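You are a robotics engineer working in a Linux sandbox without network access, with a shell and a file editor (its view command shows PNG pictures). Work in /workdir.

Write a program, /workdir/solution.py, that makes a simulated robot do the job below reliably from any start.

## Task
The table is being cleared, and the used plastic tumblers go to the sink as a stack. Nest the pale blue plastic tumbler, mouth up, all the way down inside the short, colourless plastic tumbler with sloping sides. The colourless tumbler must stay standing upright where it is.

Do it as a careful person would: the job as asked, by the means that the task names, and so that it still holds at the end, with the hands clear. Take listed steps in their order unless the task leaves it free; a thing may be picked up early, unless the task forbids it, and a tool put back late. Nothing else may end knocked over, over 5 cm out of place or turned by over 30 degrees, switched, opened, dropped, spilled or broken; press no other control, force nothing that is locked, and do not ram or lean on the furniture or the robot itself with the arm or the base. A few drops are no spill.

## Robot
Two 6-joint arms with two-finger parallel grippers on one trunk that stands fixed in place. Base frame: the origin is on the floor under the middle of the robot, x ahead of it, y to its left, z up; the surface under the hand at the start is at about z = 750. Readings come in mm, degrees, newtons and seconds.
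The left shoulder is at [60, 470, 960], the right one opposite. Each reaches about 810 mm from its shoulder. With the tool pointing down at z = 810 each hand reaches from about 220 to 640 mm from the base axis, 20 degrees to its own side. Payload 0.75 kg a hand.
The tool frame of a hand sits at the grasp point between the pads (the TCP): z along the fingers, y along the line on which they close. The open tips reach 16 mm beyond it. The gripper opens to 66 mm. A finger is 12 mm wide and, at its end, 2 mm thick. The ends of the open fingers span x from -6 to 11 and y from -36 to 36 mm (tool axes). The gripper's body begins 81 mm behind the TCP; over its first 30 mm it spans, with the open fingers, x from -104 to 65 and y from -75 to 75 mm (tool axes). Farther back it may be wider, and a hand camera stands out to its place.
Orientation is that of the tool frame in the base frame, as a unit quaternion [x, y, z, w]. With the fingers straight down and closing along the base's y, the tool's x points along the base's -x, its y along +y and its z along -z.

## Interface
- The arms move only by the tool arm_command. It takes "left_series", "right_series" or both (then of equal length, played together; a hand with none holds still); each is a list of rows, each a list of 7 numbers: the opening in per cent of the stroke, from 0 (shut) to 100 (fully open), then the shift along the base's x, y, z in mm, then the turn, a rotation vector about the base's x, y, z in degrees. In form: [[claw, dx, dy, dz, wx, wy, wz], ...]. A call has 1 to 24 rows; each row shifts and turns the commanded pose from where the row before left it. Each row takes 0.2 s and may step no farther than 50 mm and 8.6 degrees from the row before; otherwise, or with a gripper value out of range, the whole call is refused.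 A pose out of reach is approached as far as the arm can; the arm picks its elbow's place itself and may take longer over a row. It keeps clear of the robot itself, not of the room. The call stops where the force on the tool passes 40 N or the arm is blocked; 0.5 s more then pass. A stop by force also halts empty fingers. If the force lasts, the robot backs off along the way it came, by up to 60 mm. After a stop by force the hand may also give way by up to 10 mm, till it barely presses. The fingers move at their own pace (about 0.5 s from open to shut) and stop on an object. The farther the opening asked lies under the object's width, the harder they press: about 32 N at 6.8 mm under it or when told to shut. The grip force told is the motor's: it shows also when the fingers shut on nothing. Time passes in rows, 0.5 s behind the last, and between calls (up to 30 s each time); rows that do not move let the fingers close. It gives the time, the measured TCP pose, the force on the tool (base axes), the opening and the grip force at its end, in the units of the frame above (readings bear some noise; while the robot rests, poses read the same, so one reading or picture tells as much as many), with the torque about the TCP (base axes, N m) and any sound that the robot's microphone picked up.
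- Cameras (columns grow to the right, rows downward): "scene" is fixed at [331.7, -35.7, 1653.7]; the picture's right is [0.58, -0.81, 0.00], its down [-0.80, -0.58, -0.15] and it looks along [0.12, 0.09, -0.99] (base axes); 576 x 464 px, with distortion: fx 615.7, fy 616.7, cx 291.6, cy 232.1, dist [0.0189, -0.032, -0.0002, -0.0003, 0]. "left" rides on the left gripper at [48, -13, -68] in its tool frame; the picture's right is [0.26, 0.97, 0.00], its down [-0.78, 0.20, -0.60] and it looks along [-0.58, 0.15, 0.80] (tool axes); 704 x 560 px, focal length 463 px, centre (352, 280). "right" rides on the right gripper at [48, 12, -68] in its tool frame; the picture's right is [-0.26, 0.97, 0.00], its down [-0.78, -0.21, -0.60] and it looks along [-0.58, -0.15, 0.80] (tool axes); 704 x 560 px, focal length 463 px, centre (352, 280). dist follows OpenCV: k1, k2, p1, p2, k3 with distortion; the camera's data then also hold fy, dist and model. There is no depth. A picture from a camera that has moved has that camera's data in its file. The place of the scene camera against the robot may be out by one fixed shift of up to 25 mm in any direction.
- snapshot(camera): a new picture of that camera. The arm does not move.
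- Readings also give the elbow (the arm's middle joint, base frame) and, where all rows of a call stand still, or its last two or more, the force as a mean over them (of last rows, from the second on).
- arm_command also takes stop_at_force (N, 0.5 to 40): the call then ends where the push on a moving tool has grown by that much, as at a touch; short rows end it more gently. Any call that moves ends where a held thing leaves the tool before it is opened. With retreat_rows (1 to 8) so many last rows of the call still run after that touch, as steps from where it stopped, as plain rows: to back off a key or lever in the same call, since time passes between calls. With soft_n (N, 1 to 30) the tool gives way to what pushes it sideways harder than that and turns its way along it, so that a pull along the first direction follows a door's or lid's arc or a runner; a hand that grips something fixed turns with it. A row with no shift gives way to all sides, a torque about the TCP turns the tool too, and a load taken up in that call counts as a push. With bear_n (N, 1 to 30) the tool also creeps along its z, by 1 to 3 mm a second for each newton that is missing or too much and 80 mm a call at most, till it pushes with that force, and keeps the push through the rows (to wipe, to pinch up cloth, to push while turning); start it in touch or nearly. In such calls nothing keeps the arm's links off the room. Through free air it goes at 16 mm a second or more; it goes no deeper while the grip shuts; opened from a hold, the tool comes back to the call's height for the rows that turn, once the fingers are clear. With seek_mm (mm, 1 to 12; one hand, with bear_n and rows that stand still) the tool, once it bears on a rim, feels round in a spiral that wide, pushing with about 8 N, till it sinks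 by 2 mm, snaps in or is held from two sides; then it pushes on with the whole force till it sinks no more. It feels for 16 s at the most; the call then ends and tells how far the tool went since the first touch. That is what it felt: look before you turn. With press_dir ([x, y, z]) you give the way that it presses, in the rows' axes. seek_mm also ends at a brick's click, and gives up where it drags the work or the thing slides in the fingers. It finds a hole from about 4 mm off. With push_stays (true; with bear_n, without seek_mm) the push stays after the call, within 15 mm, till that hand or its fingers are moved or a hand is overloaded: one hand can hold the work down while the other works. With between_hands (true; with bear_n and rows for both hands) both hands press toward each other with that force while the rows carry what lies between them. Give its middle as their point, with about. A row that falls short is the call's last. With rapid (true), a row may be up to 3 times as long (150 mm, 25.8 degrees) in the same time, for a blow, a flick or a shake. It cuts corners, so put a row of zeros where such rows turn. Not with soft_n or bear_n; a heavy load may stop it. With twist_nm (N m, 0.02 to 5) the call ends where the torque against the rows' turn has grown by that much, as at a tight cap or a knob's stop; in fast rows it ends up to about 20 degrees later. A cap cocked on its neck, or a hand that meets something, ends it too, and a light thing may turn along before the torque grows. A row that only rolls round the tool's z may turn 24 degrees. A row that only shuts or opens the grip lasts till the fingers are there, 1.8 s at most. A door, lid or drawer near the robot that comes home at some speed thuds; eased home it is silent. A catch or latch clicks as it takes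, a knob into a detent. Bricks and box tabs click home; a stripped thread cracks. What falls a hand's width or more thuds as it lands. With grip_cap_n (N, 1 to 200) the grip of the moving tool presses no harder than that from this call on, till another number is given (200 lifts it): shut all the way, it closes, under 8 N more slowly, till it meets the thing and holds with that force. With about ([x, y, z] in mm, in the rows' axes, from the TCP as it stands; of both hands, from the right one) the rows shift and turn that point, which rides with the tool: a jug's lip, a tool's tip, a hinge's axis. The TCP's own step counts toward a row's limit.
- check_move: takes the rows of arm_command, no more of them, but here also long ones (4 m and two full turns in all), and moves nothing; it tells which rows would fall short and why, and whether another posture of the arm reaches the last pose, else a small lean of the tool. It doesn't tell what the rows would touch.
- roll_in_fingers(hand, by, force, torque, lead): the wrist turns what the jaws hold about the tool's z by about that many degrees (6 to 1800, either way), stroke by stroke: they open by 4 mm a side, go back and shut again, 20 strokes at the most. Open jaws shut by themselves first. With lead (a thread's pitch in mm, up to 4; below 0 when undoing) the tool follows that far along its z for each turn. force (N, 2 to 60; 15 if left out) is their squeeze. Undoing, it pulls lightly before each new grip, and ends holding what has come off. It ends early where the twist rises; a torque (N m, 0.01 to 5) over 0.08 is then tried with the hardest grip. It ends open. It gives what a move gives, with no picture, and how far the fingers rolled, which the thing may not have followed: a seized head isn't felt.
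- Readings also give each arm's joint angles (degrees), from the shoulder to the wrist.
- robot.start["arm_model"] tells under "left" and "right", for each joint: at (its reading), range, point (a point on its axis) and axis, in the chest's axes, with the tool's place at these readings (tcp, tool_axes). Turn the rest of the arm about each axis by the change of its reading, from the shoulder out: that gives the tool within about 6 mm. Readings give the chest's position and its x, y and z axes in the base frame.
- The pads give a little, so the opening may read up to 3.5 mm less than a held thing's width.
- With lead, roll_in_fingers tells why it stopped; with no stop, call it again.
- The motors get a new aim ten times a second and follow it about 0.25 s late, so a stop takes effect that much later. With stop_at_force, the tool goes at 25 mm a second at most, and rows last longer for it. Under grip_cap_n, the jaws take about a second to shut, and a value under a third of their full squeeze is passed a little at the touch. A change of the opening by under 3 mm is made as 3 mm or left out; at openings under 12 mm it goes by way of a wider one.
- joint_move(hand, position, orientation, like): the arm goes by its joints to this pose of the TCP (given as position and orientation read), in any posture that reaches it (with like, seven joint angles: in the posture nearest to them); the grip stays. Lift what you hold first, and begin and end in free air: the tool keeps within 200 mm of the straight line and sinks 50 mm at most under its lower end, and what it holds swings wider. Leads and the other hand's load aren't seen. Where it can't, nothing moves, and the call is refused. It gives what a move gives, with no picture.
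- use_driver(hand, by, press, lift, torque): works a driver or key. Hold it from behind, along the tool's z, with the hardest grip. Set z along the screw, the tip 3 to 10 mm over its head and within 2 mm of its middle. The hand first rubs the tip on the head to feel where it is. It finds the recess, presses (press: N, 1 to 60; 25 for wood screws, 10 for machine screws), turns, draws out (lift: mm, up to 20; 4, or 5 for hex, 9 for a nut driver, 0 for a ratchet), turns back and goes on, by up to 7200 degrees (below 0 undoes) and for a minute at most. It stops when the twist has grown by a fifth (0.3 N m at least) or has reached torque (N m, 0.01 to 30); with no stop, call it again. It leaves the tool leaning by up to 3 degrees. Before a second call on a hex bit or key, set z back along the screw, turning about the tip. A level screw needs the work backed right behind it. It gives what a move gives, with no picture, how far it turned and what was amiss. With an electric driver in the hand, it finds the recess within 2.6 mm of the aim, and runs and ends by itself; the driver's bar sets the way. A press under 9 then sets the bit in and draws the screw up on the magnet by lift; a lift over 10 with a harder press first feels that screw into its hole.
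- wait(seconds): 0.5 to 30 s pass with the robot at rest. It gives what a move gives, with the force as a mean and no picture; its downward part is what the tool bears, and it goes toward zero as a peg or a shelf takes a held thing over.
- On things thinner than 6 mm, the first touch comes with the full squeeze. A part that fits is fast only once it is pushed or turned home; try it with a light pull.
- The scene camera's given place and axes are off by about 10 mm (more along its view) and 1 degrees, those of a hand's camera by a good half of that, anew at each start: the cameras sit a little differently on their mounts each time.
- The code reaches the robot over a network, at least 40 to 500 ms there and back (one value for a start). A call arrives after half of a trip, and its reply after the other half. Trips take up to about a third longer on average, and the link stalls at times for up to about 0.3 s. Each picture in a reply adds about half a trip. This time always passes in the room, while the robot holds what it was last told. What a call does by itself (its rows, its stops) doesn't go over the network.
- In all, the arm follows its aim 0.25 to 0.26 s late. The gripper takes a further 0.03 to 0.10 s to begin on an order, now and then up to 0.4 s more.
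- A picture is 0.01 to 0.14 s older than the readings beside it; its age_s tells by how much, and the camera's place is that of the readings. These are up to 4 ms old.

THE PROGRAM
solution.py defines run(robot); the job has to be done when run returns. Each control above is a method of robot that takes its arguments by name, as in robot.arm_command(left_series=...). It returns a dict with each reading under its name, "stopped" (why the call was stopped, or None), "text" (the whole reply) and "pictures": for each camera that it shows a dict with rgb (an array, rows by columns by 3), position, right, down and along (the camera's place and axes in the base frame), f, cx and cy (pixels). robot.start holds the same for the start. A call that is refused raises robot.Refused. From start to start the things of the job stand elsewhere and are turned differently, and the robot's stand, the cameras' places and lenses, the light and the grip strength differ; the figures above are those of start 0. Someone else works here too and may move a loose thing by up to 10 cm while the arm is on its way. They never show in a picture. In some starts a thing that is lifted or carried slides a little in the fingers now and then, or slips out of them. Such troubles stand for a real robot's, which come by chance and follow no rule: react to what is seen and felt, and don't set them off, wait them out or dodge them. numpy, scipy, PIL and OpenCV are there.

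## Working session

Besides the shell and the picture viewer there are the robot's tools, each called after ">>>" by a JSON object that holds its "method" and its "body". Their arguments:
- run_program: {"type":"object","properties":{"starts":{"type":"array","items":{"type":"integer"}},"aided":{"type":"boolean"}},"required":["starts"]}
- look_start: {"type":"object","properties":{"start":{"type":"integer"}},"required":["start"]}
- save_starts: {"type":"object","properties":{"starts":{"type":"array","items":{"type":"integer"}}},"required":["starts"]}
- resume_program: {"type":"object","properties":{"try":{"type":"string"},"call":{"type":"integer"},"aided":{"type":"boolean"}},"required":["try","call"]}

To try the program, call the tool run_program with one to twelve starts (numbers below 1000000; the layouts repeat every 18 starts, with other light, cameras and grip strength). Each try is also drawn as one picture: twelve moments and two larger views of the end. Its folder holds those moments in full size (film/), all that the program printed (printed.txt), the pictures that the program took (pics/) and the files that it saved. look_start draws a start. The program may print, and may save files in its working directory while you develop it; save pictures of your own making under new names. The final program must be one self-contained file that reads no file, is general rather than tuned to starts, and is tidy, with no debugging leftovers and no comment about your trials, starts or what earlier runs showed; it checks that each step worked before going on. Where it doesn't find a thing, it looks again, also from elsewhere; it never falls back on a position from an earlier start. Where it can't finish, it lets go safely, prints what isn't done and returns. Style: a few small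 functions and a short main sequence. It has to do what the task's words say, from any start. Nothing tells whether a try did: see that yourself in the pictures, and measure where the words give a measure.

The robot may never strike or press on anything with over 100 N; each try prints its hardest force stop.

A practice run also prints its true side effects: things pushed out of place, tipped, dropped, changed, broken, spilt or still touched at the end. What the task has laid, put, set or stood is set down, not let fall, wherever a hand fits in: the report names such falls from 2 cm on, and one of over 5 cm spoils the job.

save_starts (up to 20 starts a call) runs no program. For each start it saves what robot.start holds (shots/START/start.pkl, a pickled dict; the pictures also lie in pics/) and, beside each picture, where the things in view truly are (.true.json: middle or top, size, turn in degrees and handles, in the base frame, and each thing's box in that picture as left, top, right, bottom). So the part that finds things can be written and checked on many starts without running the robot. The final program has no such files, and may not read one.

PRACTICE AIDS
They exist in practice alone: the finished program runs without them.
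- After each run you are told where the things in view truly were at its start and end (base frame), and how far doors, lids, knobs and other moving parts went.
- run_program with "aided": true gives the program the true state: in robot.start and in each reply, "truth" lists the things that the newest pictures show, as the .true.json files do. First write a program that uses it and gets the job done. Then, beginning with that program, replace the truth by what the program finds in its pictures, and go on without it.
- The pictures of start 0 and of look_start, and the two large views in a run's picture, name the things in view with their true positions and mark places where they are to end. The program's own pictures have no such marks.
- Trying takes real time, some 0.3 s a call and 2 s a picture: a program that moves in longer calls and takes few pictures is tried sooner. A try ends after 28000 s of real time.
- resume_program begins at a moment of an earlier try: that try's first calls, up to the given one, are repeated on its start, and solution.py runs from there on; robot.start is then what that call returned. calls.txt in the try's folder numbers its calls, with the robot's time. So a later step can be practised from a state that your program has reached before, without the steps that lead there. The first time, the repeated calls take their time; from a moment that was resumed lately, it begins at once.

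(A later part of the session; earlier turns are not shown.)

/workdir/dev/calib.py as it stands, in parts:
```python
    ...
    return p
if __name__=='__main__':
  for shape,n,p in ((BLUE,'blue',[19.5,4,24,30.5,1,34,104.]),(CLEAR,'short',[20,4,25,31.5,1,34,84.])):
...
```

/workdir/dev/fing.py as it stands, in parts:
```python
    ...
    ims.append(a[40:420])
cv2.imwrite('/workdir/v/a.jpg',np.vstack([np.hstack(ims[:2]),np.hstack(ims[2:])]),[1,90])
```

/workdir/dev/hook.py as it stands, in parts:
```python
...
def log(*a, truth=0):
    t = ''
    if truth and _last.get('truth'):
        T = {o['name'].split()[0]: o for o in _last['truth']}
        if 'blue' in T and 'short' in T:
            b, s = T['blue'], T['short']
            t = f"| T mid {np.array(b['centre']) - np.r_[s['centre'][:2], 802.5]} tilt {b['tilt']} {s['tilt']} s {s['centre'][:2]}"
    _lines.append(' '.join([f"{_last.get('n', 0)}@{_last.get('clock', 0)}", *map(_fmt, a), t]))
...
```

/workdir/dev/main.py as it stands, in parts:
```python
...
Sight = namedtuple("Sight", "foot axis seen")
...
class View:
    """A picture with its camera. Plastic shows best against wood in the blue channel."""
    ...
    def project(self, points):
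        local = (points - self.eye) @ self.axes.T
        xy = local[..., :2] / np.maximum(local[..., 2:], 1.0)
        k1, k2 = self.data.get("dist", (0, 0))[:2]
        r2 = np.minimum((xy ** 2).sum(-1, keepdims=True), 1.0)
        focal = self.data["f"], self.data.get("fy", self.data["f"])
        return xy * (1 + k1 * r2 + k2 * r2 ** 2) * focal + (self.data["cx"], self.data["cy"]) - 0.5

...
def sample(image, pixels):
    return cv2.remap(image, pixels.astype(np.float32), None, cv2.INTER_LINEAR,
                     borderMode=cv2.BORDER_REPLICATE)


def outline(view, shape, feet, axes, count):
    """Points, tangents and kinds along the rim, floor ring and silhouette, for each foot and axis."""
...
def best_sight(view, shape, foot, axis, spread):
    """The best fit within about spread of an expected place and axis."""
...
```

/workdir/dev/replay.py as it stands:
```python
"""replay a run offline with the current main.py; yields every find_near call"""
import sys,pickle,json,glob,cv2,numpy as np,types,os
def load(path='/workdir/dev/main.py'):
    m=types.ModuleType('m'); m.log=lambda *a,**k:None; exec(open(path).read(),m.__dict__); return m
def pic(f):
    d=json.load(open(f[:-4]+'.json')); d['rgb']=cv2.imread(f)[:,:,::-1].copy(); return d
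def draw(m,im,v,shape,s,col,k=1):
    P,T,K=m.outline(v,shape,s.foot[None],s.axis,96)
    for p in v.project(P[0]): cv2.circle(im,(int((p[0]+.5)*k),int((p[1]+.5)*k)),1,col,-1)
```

>>> {"method": "run_program", "body": {"starts": [0,2,4,7,10,8,9,11], "aided": true}}

```text
start 0: the program ran to its end; ended at 85 s after 50 calls; force stops 0; side effects: beaker is still touched; beaker does not stay where it was left; picture: runs/008_start0/film.png
truly, at the start (base frame, mm): blue plastic tumbler middle [510.0, 181.0, 803.0], turned -12.0 degrees; short plastic tumbler middle [543.0, -73.0, 793.0], turned 19.0 degrees; rice crumb middle [607.0, -232.0, 753.0], turned 120.0 degrees; rice crumb middle [612.0, -276.0, 753.0], turned -90.0 degrees; rice crumb middle [600.0, -298.0, 753.0], turned 50.0 degrees; rice crumb middle [640.0, -252.0, 753.0], turned -20.0 degrees
truly, at the end (base frame, mm): blue plastic tumbler middle [544.0, -76.0, 905.0], turned -56.0 degrees; short plastic tumbler middle [543.0, -73.0, 793.0], turned 19.0 degrees; rice crumb middle [607.0, -232.0, 753.0], turned 120.0 degrees; rice crumb middle [640.0, -252.0, 753.0], turned -20.0 degrees; rice crumb middle [612.0, -276.0, 753.0], turned -90.0 degrees; rice crumb middle [600.0, -298.0, 753.0], turned 50.0 degrees; rice crumb middle [672.0, -264.0, 753.0], turned -170.0 degrees; dirty teaspoon middle [813.0, -246.0, 790.0], turned -104.0 degrees; blue pattern bowl middle [828.0, -215.0, 776.0], turned -90.0 degrees; dish rag middle [719.0, 214.0, 753.0], its own corners [[620.0, 320.0, 754.0], [702.0, 72.0, 754.0], [812.0, 109.0, 755.0], [734.0, 354.0, 753.0]], 99% lying open; dirty teaspoon middle [844.0, -247.0, 790.0], turned -64.0 degrees; flower mug middle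 [834.0, 64.0, 798.0], turned 73.0 degrees; dirty spoon middle [780.0, -361.0, 766.0], turned 1.0 degrees; swirl plate middle [760.0, -392.0, 761.0], turned -90.0 degrees; empty sachet middle [836.0, 210.0, 756.0], its own corners [[798.0, 220.0, 750.0], [836.0, 171.0, 751.0], [873.0, 201.0, 750.0], [836.0, 249.0, 750.0]], 100% lying open
in(grasp, watcher, target)
  File "solution.py", line 589, in lower_in
    raise Trouble("the blue tumbler is not seen in the fingers")
<run_path>.Trouble: the blue tumbler is not seen in the fingers

start 2: the program ran to its end; ended at 52 s after 36 calls; force stops 0; side effects: none; picture: runs/008_start2/film.png
truly, at the start (base frame, mm): blue plastic tumbler middle [393.0, 159.0, 803.0], turned 131.0 degrees; short plastic tumbler middle [558.0, 10.0, 793.0], turned 5.0 degrees; rice crumb middle [607.0, -132.0, 753.0], turned 120.0 degrees
truly, at the end (base frame, mm): blue plastic tumbler middle [556.0, 8.0, 835.0], turned 125.0 degrees; short plastic tumbler middle [556.0, 8.0, 793.0], turned 5.0 degrees; rice crumb middle [607.0, -132.0, 753.0], turned 120.0 degrees; rice crumb middle [612.0, -176.0, 753.0], turned -90.0 degrees; rice crumb middle [600.0, -198.0, 753.0], turned 50.0 degrees; rice crumb middle [640.0, -152.0, 753.0], turned -20.0 degrees; rice crumb middle [672.0, -164.0, 753.0], turned -170.0 degrees; flower mug middle [834.0, 164.0, 798.0], turned 73.0 degrees; dirty teaspoon middle [813.0, -146.0, 790.0], turned -104.0 degrees; dirty spoon middle [780.0, -261.0, 766.0], turned 1.0 degrees; blue pattern bowl middle [828.0, -115.0, 776.0], turned -90.0 degrees; swirl plate middle [760.0, -292.0, 761.0], turned -90.0 degrees; dirty teaspoon middle [844.0, -147.0, 790.0], turned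 -64.0 degrees; dish rag middle [719.0, 314.0, 753.0], its own corners [[620.0, 420.0, 754.0], [702.0, 172.0, 754.0], [812.0, 209.0, 755.0], [734.0, 454.0, 753.0]], 99% lying open; empty sachet middle [836.0, 310.0, 756.0], its own corners [[798.0, 320.0, 750.0], [836.0, 271.0, 751.0], [873.0, 301.0, 750.0], [836.0, 349.0, 750.0]], 100% lying open
done True

start 4: the program ran to its end; ended at 41 s after 37 calls; force stops 0; side effects: none; picture: runs/008_start4/film.png
truly, at the start (base frame, mm): blue plastic tumbler middle [450.0, 86.0, 803.0], turned -68.0 degrees; short plastic tumbler middle [268.0, -171.0, 793.0], turned -80.0 degrees; rice crumb middle [507.0, -232.0, 753.0], turned 120.0 degrees; dish rag middle [619.0, 214.0, 753.0], its own corners [[520.0, 320.0, 754.0], [602.0, 72.0, 754.0], [712.0, 109.0, 755.0], [634.0, 354.0, 753.0]], 99% lying open; rice crumb middle [512.0, -276.0, 753.0], turned -90.0 degrees; rice crumb middle [500.0, -298.0, 753.0], turned 50.0 degrees; rice crumb middle [540.0, -252.0, 753.0], turned -20.0 degrees; rice crumb middle [572.0, -264.0, 753.0], turned -170.0 degrees; flower mug middle [734.0, 64.0, 798.0], turned 73.0 degrees
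truly, at the end (base frame, mm): blue plastic tumbler middle [268.0, -172.0, 835.0], turned -91.0 degrees; short plastic tumbler middle [268.0, -172.0, 793.0], turned -80.0 degrees; rice crumb middle [507.0, -232.0, 753.0], turned 120.0 degrees; dirty spoon middle [680.0, -361.0, 766.0], turned 1.0 degrees
done True

start 7: the program ran to its end; ended at 58 s after 35 calls; force stops 0; side effects: none; picture: runs/008_start7/film.png
truly, at the start (base frame, mm): blue plastic tumbler middle [382.0, 50.0, 803.0], turned -135.0 degrees; short plastic tumbler middle [321.0, -245.0, 793.0], turned 49.0 degrees; rice crumb middle [550.0, -298.0, 753.0], turned 50.0 degrees; rice crumb middle [562.0, -276.0, 753.0], turned -90.0 degrees; rice crumb middle [557.0, -232.0, 753.0], turned 120.0 degrees; rice crumb middle [590.0, -252.0, 753.0], turned -20.0 degrees; rice crumb middle [622.0, -264.0, 753.0], turned -170.0 degrees; dish rag middle [669.0, 214.0, 753.0], its own corners [[570.0, 320.0, 754.0], [652.0, 72.0, 754.0], [762.0, 109.0, 755.0], [684.0, 354.0, 753.0]], 99% lying open
truly, at the end (base frame, mm): blue plastic tumbler middle [322.0, -245.0, 835.0], turned -153.0 degrees; short plastic tumbler middle [322.0, -245.0, 793.0], turned 50.0 degrees; rice crumb middle [550.0, -298.0, 753.0], turned 50.0 degrees; rice crumb middle [557.0, -232.0, 753.0], turned 120.0 degrees; rice crumb middle [562.0, -276.0, 753.0], turned -90.0 degrees; rice crumb middle [590.0, -252.0, 753.0], turned -20.0 degrees; rice crumb middle [622.0, -264.0, 753.0], turned -170.0 degrees; dirty spoon middle [730.0, -361.0, 766.0], turned 0.0 degrees
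done True

start 10: the program ran to its end; ended at 119 s after 46 calls; force stops 0; side effects: beaker tipped; picture: runs/008_start10/film.png
truly, at the start (base frame, mm): blue plastic tumbler middle [550.0, 90.0, 803.0], turned -145.0 degrees; short plastic tumbler middle [419.0, -188.0, 793.0], turned -105.0 degrees; rice crumb middle [607.0, -232.0, 753.0], turned 120.0 degrees; rice crumb middle [600.0, -298.0, 753.0], turned 50.0 degrees; rice crumb middle [612.0, -276.0, 753.0], turned -90.0 degrees; rice crumb middle [640.0, -252.0, 753.0], turned -20.0 degrees; rice crumb middle [672.0, -264.0, 753.0], turned -170.0 degrees
truly, at the end (base frame, mm): short plastic tumbler middle [419.0, -188.0, 793.0], turned -105.0 degrees; rice crumb middle [600.0, -298.0, 753.0], turned 50.0 degrees
s, {BLUE, CLEAR}, picture)
  File "solution.py", line 502, in survey
    raise Trouble("a tumbler was not seen standing on the table")
<run_path>.Trouble: a tumbler was not seen standing on the table

start 8: the program ran to its end; ended at 59 s after 38 calls; force stops 0; side effects: none; picture: runs/008_start8/film.png
truly, at the start (base frame, mm): blue plastic tumbler middle [383.0, 222.0, 803.0], turned 51.0 degrees; short plastic tumbler middle [354.0, -140.0, 793.0], turned -178.0 degrees; rice crumb middle [607.0, -182.0, 753.0], turned 120.0 degrees; rice crumb middle [612.0, -226.0, 753.0], turned -90.0 degrees; rice crumb middle [600.0, -248.0, 753.0], turned 50.0 degrees; rice crumb middle [640.0, -202.0, 753.0], turned -20.0 degrees; rice crumb middle [672.0, -214.0, 753.0], turned -170.0 degrees
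truly, at the end (base frame, mm): blue plastic tumbler middle [354.0, -141.0, 835.0], turned 6.0 degrees; short plastic tumbler middle [354.0, -141.0, 793.0], turned -180.0 degrees; rice crumb middle [672.0, -214.0, 753.0], turned -170.0 degrees
done True

start 9: the program ran to its end; ended at 18 s after 10 calls; force stops 0; side effects: none; picture: runs/008_start9/film.png
truly, at the start (base frame, mm): blue plastic tumbler middle [278.0, 130.0, 803.0], turned -117.0 degrees; short plastic tumbler middle [280.0, -112.0, 793.0], turned 73.0 degrees; rice crumb middle [507.0, -182.0, 753.0], turned 120.0 degrees; rice crumb middle [512.0, -226.0, 753.0], turned -90.0 degrees; rice crumb middle [500.0, -248.0, 753.0], turned 50.0 degrees; rice crumb middle [540.0, -202.0, 753.0], turned -20.0 degrees; rice crumb middle [572.0, -214.0, 753.0], turned -170.0 degrees; dish rag middle [619.0, 264.0, 753.0], its own corners [[520.0, 370.0, 754.0], [602.0, 122.0, 754.0], [712.0, 159.0, 755.0], [634.0, 404.0, 753.0]], 99% lying open
truly, at the end (base frame, mm): blue plastic tumbler middle [278.0, 130.0, 803.0], turned -117.0 degrees; short plastic tumbler middle [280.0, -112.0, 793.0], turned 73.0 degrees; rice crumb middle [507.0, -182.0, 753.0], turned 120.0 degrees; dish rag middle [619.0, 264.0, 753.0], its own corners [[520.0, 370.0, 754.0], [602.0, 122.0, 754.0], [712.0, 159.0, 755.0], [634.0, 404.0, 753.0]], 99% lying open; rice crumb middle [540.0, -202.0, 753.0], turned -20.0 degrees; rice crumb middle [512.0, -226.0, 753.0], turned -90.0 degrees; rice crumb middle [500.0, -248.0, 753.0], turned 50.0 degrees; flower mug middle [734.0, 114.0, 798.0], turned 73.0 degrees
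t = pick_up(grasp, blue, clear)
  File "solution.py", line 520, in pick_up
    raise Trouble("the blue tumbler is not where it was seen")
<run_path>.Trouble: the blue tumbler is not where it was seen

start 11: the program ran to its end; ended at 43 s after 33 calls; force stops 0; side effects: none; picture: runs/008_start11/film.png
truly, at the start (base frame, mm): blue plastic tumbler middle [340.0, 79.0, 803.0], turned -17.0 degrees; short plastic tumbler middle [308.0, -131.0, 793.0], turned 130.0 degrees; rice crumb middle [557.0, -182.0, 753.0], turned 120.0 degrees; rice crumb middle [550.0, -248.0, 753.0], turned 50.0 degrees; rice crumb middle [562.0, -226.0, 753.0], turned -90.0 degrees; rice crumb middle [590.0, -202.0, 753.0], turned -20.0 degrees; rice crumb middle [622.0, -214.0, 753.0], turned -170.0 degrees; dirty spoon middle [730.0, -311.0, 766.0], turned 0.0 degrees
truly, at the end (base frame, mm): blue plastic tumbler middle [307.0, -130.0, 835.0], turned -19.0 degrees; short plastic tumbler middle [307.0, -130.0, 793.0], turned 130.0 degrees; rice crumb middle [557.0, -182.0, 753.0], turned 120.0 degrees; rice crumb middle [550.0, -248.0, 753.0], turned 50.0 degrees; rice crumb middle [562.0, -226.0, 753.0], turned -90.0 degrees; rice crumb middle [590.0, -202.0, 753.0], turned -20.0 degrees; rice crumb middle [622.0, -214.0, 753.0], turned -170.0 degrees
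done True
```

```bash
cd /workdir && for s in 0 10 9 2 4 ; do echo == $s; cat runs/008_start$s/log.txt | grep -v '^ \|Traceback' | cut -c1-220; done
```

```text
== 0
0@0 plan [488.2 170.3 750.0] [517.9 -84.1 750.0] [np.float64(7.5), np.float64(5.7), np.float64(11.6), 12.0, 12.0, np.float64(11.6), 11.2, 8.7, np.float64(5.7), np.float64(4.4), np.float64(1.5)] 
0@0 grasp left 20 -1 [340.0 0.0 750.0] 
3@None offset [-0.8 1.2 6.1] 90.60112 
4@None pick [23.7 17.9 -129.2] [3.0 2.1 57.2] [1.00 0.96 0.00] 
6@None pick [3.1 -0.7 -68.7] [2.6 2.2 57.2] [0.80 0.94 0.42] 
8@None pick [0.4 0.8 -49.5] [2.5 2.2 57.2] [0.82 0.79 0.62] 
10@None pick [1.2 1.5 -6.3] [2.2 2.0 57.2] [0.79 0.33 0.90] 
12@None pick [0.92 0.28 0.41] [2.2 1.9 57.2] [0.78 0.44 0.89] 
13@28.4 shut 4.5 
16@None grasp 4.0 [2.7 0.7 0.9] [0.3 3.1 0.3] [0.64 0.31 0.62] 
19@None grasp 3.8 [-1.8 -0.7 2.0] [0.5 4.5 0.5] [0.68 0.35 0.67] 
26@None plan [315.9 -17.9 750.0] [517.8 -84.0 750.0] [18.0] 
26@None grasp right 20 -1 [517.8 -84.0 782.0] 
29@None offset [-4.9 0.9 0.6] 81.79935 
30@None pick [25.0 13.8 -122.1] [-0.7 1.2 57.3] [1.00 1.00 0.00] 
32@None pick [1.5 -0.8 -69.8] [-0.7 1.3 57.3] [0.81 0.94 0.33] 
34@None pick [-2.4 -5.5 -55.9] [-0.8 1.3 57.3] [0.80 0.83 0.54] 
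36@None pick [-0.4 1.8 -7.1] [-0.7 1.2 57.3] [0.76 0.65 0.88] 
38@None pick [-1.1 1.4 1.4] [-0.8 1.2 57.3] [0.74 0.54 0.83] 
39@70.2 shut 4.5 
42@None grasp 4.2 [2.6 0.8 -1.5] [0.5 1.9 0.1] [0.66 0.40 0.69] 
46@None grasp 4.0 [-0.9 0.8 1.8] [-0.34 0.07 -0.12] [0.67 0.52 0.50] 
48@None lower [0.1 -0.6 125.8] [-0.2 -1.7 57.3] [0.73 0.35 0.49] ([0.00 0.00 0.00] [0.51 0.92 0.49]) | T mid [ 285.  -142.   -26.5] tilt 0 0 s [543.0, -73.0]
back (most recent call last):
<run_path>.Trouble: the blue tumbler is not seen in the fingers

== 10
0@0 plan [571.9 112.6 750.0] [441.3 -166.1 750.0] [np.float64(-1.3), 11.2, 11.2, 11.2, 11.2, 11.2, 8.7, np.float64(5.7), np.float64(4.4), np.float64(-5.0)] 
0@0 grasp left 30 -1 [340.0 0.0 750.0] 
3@None offset [2.5 -4.9 12.6] 74.21327 
4@None pick [-18.5 -18.9 -123.9] [-0.2 -5.3 57.1] [0.98 0.75 0.90] 
6@None pick [-3.0 -1.0 -76.1] [-0.1 -5.8 57.0] [0.76 0.96 0.00] 
8@None pick [0.6 -0.2 -50.2] [-0.1 -5.5 57.0] [0.78 0.96 0.00] 
10@None pick [0.8 0.8 -5.5] [-0.1 -5.5 57.0] [0.77 0.88 0.31] 
12@None pick [1.0 1.5 -0.6] [-0.2 -5.3 57.1] [0.78 0.81 0.33] 
13@24.8 shut 5.2 
16@None grasp 2.9 [3.4 -1.5 -8.4] [0.65 -0.77 0.32] [0.45 0.21 0.38] 
18@None grasp 2.5 [0.7 0.7 -2.0] [-1.4 -3.7 -1.2] [0.41 0.12 0.71] 
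23@40.7 SOUND ['heard: thud, thud'] 
recent call last):
<run_path>.Trouble: a tumbler was not seen standing on the table

== 9
0@0 plan [287.4 128.3 750.0] [283.6 -112.6 750.0] [17.2] 
0@0 grasp right 30 -1 [283.6 -112.6 782.0] 
3@None offset [-0.5 7.2 10.4] 81.533394 
4@None pick [-7.1 4.4 -120.6] [-1.0 1.2 57.3] [1.00 1.00 0.00] 
6@None pick [-1.7 -1.3 -54.8] [-1.1 1.2 57.3] [0.78 1.00 0.00] 
8@None pick [0.1 0.1 -7.6] [-1.1 1.2 57.3] [0.78 0.83 0.00] 
<run_path>.Trouble: the blue tumbler is not where it was seen

== 2
0@0 plan [392.2 164.4 750.0] [556.2 11.3 750.0] [14.6] 
0@0 grasp left 40 -1 [556.2 11.3 782.0] 
3@None offset [-8.4 0.8 12.4] 86.03949 
4@None pick [10.4 12.1 -133.6] [3.1 0.9 57.2] [1.00 1.00 0.00] 
6@None pick [4.6 3.9 -70.0] [2.5 0.6 57.2] [0.75 0.98 0.22] 
8@None pick [1.9 -0.3 -48.3] [2.0 0.7 57.3] [0.72 0.88 0.64] 
10@None pick [3.2 -0.4 -4.8] [0.7 0.5 57.3] [0.75 0.67 0.94] 
12@None pick [0.80 0.49 0.59] [0.5 0.5 57.3] [0.74 0.79 0.92] 
13@23.2 shut 5.0 
16@None grasp 4.8 [0.9 1.5 5.2] [-1.8 -3.9 -1.8] [0.51 0.12 0.35] 
19@None grasp 4.8 [-7.9 -3.3 -8.3] [-1.9 4.4 -1.8] [0.11 0.06 0.88] 
21@None lower [21.5 3.6 139.2] [-11.7 -1.8 56.1] [0.88 0.94 0.76] ([0.00 0.00 0.00] [1.00 0.90 1.00]) | T mid [ 270.  -125.   -26.5] tilt 0 0 s [558.0, 10.0]
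23@None lower [4.5 5.6 110.4] [-0.2 -1.1 57.3] [0.85 0.92 0.79] ([0.00 0.00 0.00] [0.90 0.92 1.00]) | T mid [ 270.  -125.   -26.5] tilt 0 0 s [558.0, 10.0]
25@None lower [3.0 0.5 98.3] [-0.1 -0.0 57.3] [0.86 0.83 0.92] ([0.00 0.00 0.00] [0.86 0.94 1.00]) | T mid [ 270.  -125.   -26.5] tilt 0 0 s [558.0, 10.0]
27@None lower [-0.1 1.2 78.2] [0.1 0.3 57.3] [0.84 0.92 0.88] ([0.01 -0.03 -0.03] [0.94 0.92 1.00]) | T mid [ 270.  -125.   -26.5] tilt 0 0 s [558.0, 10.0]
29@None lower [1.5 0.4 61.5] [-0.2 0.2 57.3] [0.82 0.62 0.72] ([-0.02 -0.01 -0.13] [0.90 0.92 1.00]) | T mid [ 270.  -125.   -26.5] tilt 0 0 s [558.0, 10.0]
31@None lower [-1.1 -0.6 39.4] [0.2 -0.0 57.3] [0.84 0.58 0.54] ([-0.5 -1.1 0.1] [0.84 0.69 1.00]) | T mid [ 270.  -124.   -26.5] tilt 0 0 s [558.0, 9.0]
33@None lower [-0.7 -0.4 31.7] [-0.2 -0.1 57.3] [0.85 0.35 0.69] ([-1.4 -1.8 -0.2] [0.80 0.67 1.00]) | T mid [ 272.  -123.   -26.5] tilt 0 0 s [556.0, 8.0]
36@None end [0.7 1.0 31.2] 0.3 [0.81 0.65 1.00] [1.00 0.44 0.65] | T mid [ 272.  -123.   -26.5] tilt 0 0 s [556.0, 8.0]
== 4
0@0 plan [436.2 82.8 750.0] [253.9 -177.5 750.0] [14.7] 
0@0 grasp left 40 -1 [253.9 -177.5 782.0] 
3@None offset [2.0 -1.5 -6.6] 92.16035 
4@None pick [14.3 9.2 -108.8] [2.7 5.1 57.0] [1.00 1.00 0.00] 
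6@None pick [2.9 -0.1 -84.9] [2.6 5.2 57.0] [0.82 0.96 0.00] 
8@None pick [1.5 -0.9 -51.3] [2.5 4.9 57.0] [0.73 0.88 0.56] 
10@None pick [-2.0 0.0 -8.7] [2.3 4.8 57.1] [0.71 0.56 0.75] 
12@None pick [-1.1 0.0 0.0] [2.2 4.7 57.1] [0.69 0.46 0.82] 
13@18.0 shut 4.4 
16@None grasp 4.4 [-1.1 1.1 7.4] [-3.9 -4.7 -3.7] [0.50 0.21 0.38] 
20@None grasp 4.4 [6.2 -2.4 -17.9] [-0.56 -0.31 -0.54] [0.22 0.17 0.89] 
22@None lower [25.6 12.5 123.9] [-13.8 -4.2 55.5] [0.88 0.98 0.96] ([0.00 0.00 0.00] [1.00 0.94 1.00]) | T mid [ 13.    8.  123.5] tilt 15 0 s [268.0, -171.0]
24@None lower [-1.3 4.5 104.5] [-0.2 -1.2 57.3] [0.85 0.69 1.00] ([0.00 0.00 0.00] [0.89 0.94 1.00]) | T mid [ -2.    2.  105.5] tilt 1 0 s [268.0, -171.0]
26@None lower [-1.8 -3.2 97.0] [0.1 0.5 57.3] [0.84 0.62 0.92] ([0.00 0.00 0.00] [0.88 0.94 1.00]) | T mid [-2.  -4.  98.5] tilt 0 0 s [268.0, -171.0]
28@None lower [-1.2 -1.4 91.8] [0.2 0.0 57.3] [0.85 0.67 0.93] ([0.00 0.00 0.00] [0.78 0.96 1.00]) | T mid [-1.  -3.  93.5] tilt 0 0 s [268.0, -171.0]
30@None lower [0.2 0.2 72.3] [0.0 -0.0 57.3] [0.86 0.69 0.67] ([-0.05 0.16 -0.24] [0.97 0.96 1.00]) | T mid [ 0.  -1.  73.5] tilt 0 0 s [268.0, -171.0]
32@None lower [0.1 1.7 52.5] [0.0 -0.1 57.3] [0.84 0.77 0.82] ([-0.03 0.25 -0.30] [0.97 0.94 0.99]) | T mid [ 0.   0.  53.5] tilt 0 0 s [268.0, -171.0]
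34@None lower [0.3 0.6 32.4] [-0.0 -0.1 57.3] [0.86 0.69 0.67] ([0.17 -0.76 0.17] [0.89 0.79 1.00]) | T mid [ 0.   0.  33.5] tilt 0 0 s [268.0, -172.0]
37@None end [0.3 1.4 31.3] 0.5 [0.89 0.81 0.99] [1.00 0.44 0.74] | T mid [ 0.   0.  32.5] tilt 0 0 s [268.0, -172.0]
```

View /workdir/runs/008_start10/film.png

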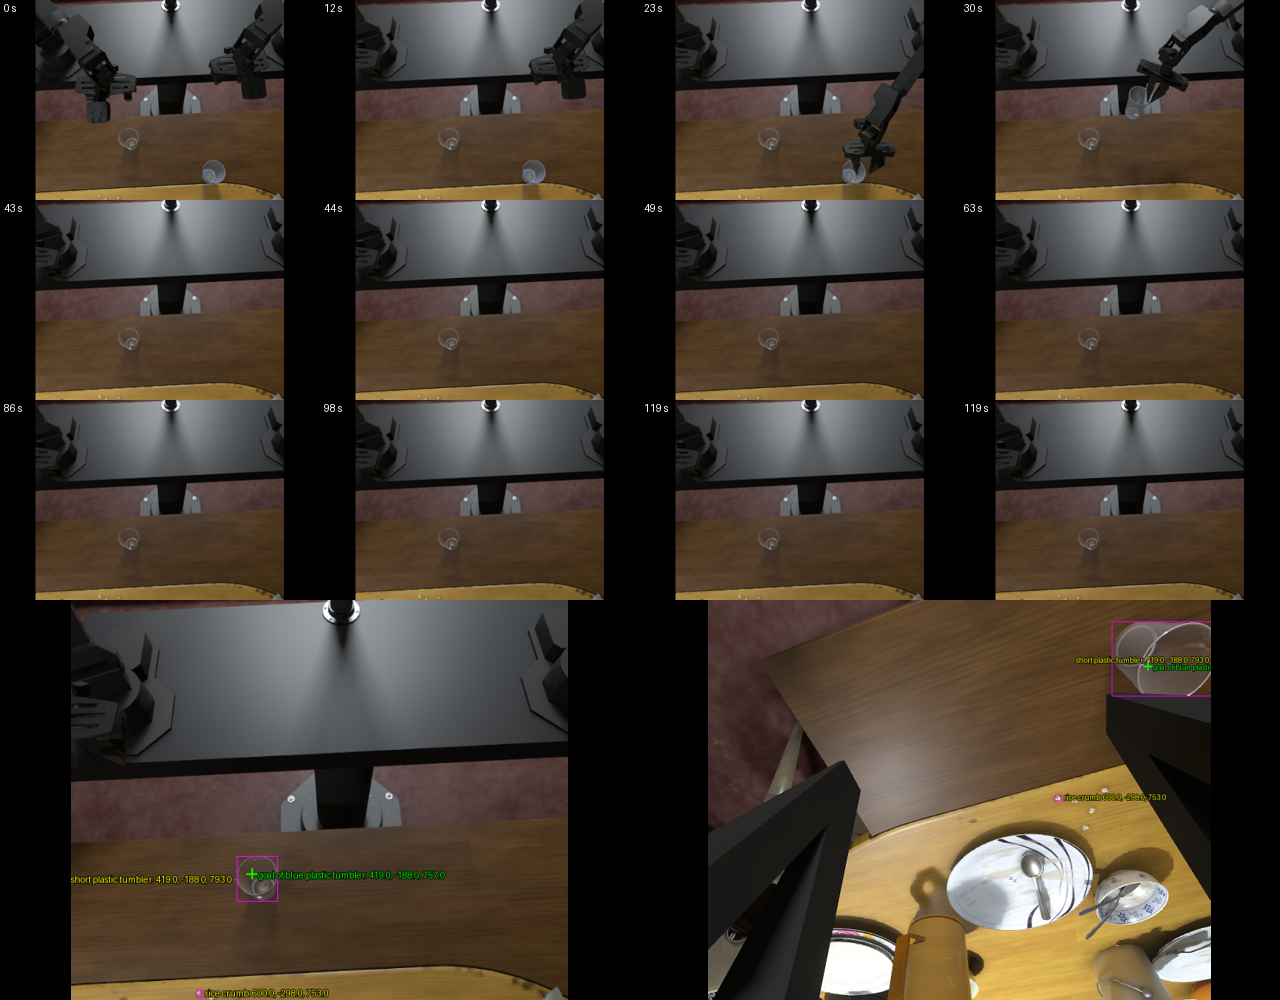

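```bash
cd /workdir && cat > dev/show.py <<'E'
"""show.py RUN idx... : recorded fits (red) and fits of the current main.py (green)"""
import sys; sys.path.insert(0,'/workdir/dev')
from replay import *
np.set_printoptions(precision=2,suppress=True,linewidth=200)
m=load()
def finds(run): return pickle.load(open(f'/workdir/runs/{run}/finds.pkl','rb'))
def view(f):
    v=m.View(dict(f['pic'],rgb=cv2.imdecode(f['png'],1))); v.eye=f['eye'].copy(); return v
def shape(f): return m.BLUE if f['shape']=='blue' else m.CLEAR
def panel(f,size=520,again=True,tag=''):
    v=view(f); k=2
    im=cv2.resize(v.data['rgb'][:,:,::-1],None,fx=k,fy=k,interpolation=cv2.INTER_CUBIC); im=(255*(im/255.)**.8).astype(np.uint8)
    s=m.Sight(*f['out'][:3]); 
    if again:
        n=m.best_sight(v,shape(f),f['foot'],f['axis'],f['spread']); print(tag,f['n'],f['who'][0:],f['shape'],s.seen,n.seen,n.foot-s.foot,n.axis*57.3); s=n
    draw(m,im,v,shape(f),s,(0,255,0),k)
    P=v.project(m.outline(v,shape(f),f['foot'][None],f['axis'],48)[0][0])*k
    c=(P.min(0)+P.max(0))/2; h=max((P.max(0)-P.min(0)).max()*.65,150)
    im=cv2.getRectSubPix(im,(int(2*h),int(2*h)),tuple(c)); im=cv2.resize(im,(size,size),interpolation=cv2.INTER_AREA)
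    cv2.putText(im,f"{tag} {f['n']} {s.seen}",(5,18),0,.55,(0,255,255),1); return im
def sheet(ims,cols=3):
    while len(ims)%cols: ims.append(ims[0]*0)
    cv2.imwrite('/workdir/v/a.jpg',np.vstack([np.hstack(ims[i:i+cols]) for i in range(0,len(ims),cols)]),[1,90])
if __name__=='__main__':
    ims=[]
    for a in sys.argv[1:]:
        run,idx=a.split(':'); F=finds(run)
        ims+=[panel(F[int(i)],tag=run) for i in idx.split(',')]
    sheet(ims)
E
python3 dev/show.py 008_start0:-3,-2,-1 008_start9:-1 008_start4:5,6
```

```text
008_start0 48 ['attempt', 'lower_in', 'find_near'] blue [0.73 0.35 0.49] [0.73 0.35 0.49] [0. 0. 0.] [ 2.71  0.51 57.23]
008_start0 48 ['attempt', 'lower_in', 'find_near'] colourless [0.51 0.92 0.49] [0.51 0.92 0.49] [0. 0. 0.] [ 2.91  2.21 57.18]
008_start0 50 ['attempt', 'lower_in', 'find_near'] blue [0.41 0.19 0.47] [0.41 0.19 0.47] [0. 0. 0.] [ 2.54  2.01 57.21]
008_start9 10 ['attempt', 'pick_up', 'find_near'] blue [0.78 0.1  0.31] [0.78 0.1  0.31] [0. 0. 0.] [-2.59  2.43 57.19]
008_start4 16 ['run', 'attempt', 'check_grasp'] blue [0.5  0.21 0.38] [0.5  0.21 0.38] [0. 0. 0.] [ 8.24  8.35 56.09]
008_start4 20 ['run', 'attempt', 'check_grasp'] blue [0.22 0.17 0.89] [0.22 0.17 0.89] [0. 0. 0.] [ 0.66  0.25 57.3 ]
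```

View /workdir/v/a.jpg

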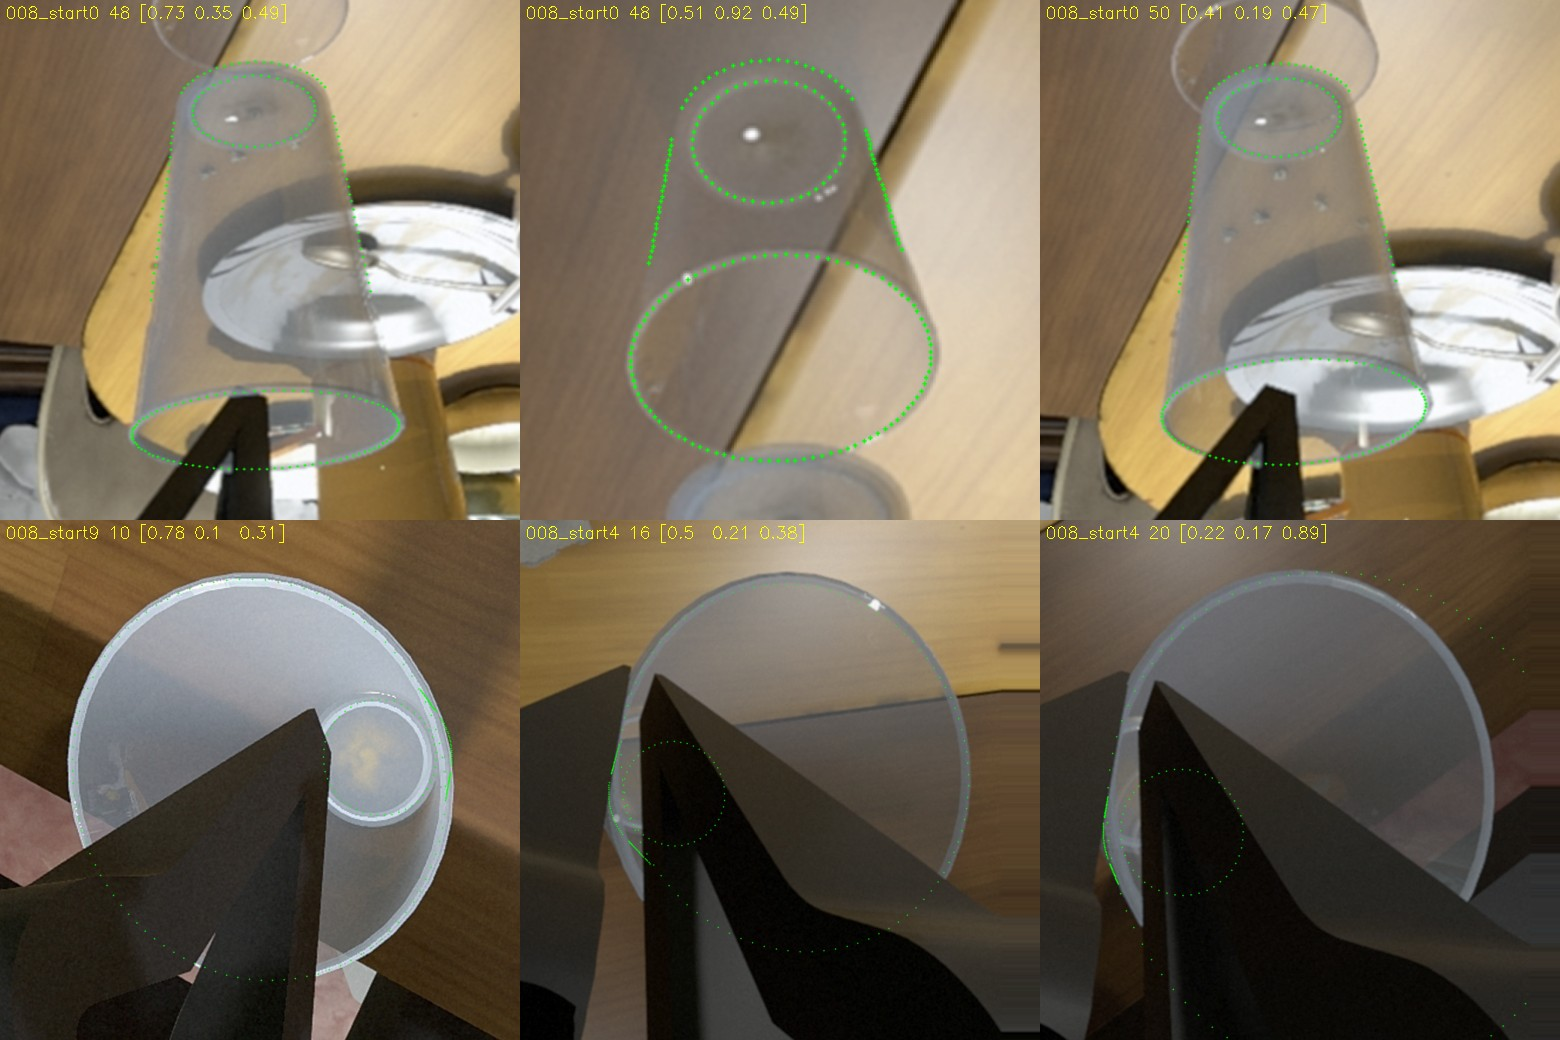

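```bash
cd /workdir && cat > /tmp/a.py <<'E'
import sys; sys.path.insert(0,'/workdir/dev')
from show import *
ims=[]
for run,i in (('008_start0',-1),('008_start2',-6),('008_start7',-8)):
    f=finds(run)[i]; v=view(f)
    P=v.project(m.outline(v,shape(f),f['foot'][None],f['axis'],48)[0][0]); c=(P.min(0)+P.max(0))/2-(0,30)
    rgb=cv2.getRectSubPix(v.rgb[...,0],(220,300),tuple(c)),cv2.getRectSubPix(v.rgb[...,1],(220,300),tuple(c)),cv2.getRectSubPix(v.rgb[...,2],(220,300),tuple(c))
    k=0.5*np.median(v.rgb[...,2])+5
    R,G,B=[np.log(x+k) for x in rgb]
    rim=v.project(m.outline(v,shape(f),f['out'][0][None],f['out'][1],48)[0][0][:48]); cc=np.median(m.sample(v.rgb,rim[None])[0],0); print(cc,np.median(v.rgb,(0,1)))
    d=-np.log(np.linalg.norm(np.stack(rgb,-1)-cc*(0.95,1.05,1.2),axis=-1)+15)
    row=[np.stack(rgb[::-1],-1).clip(0,255).astype(np.uint8)]
    for x in (B,B-.5*R,B-.8*R,B-R,d*.7):
        x=np.clip((x-np.median(x))*220+128,0,255).astype(np.uint8); row.append(cv2.cvtColor(x,8))
    ims.append(np.hstack(row))
cv2.imwrite('v/a.jpg',cv2.resize(np.vstack(ims),None,fx=1.25,fy=1.25),[1,90])
E
python3 /tmp/a.py
```

```text
[138.78 135.84 133.9 ] [84.82 66.94 45.64]
[ 95.39 100.17 103.9 ] [50.34 36.71 19.61]
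[157.71 162.23 169.8 ] [73.38 57.07 47.5 ]
```

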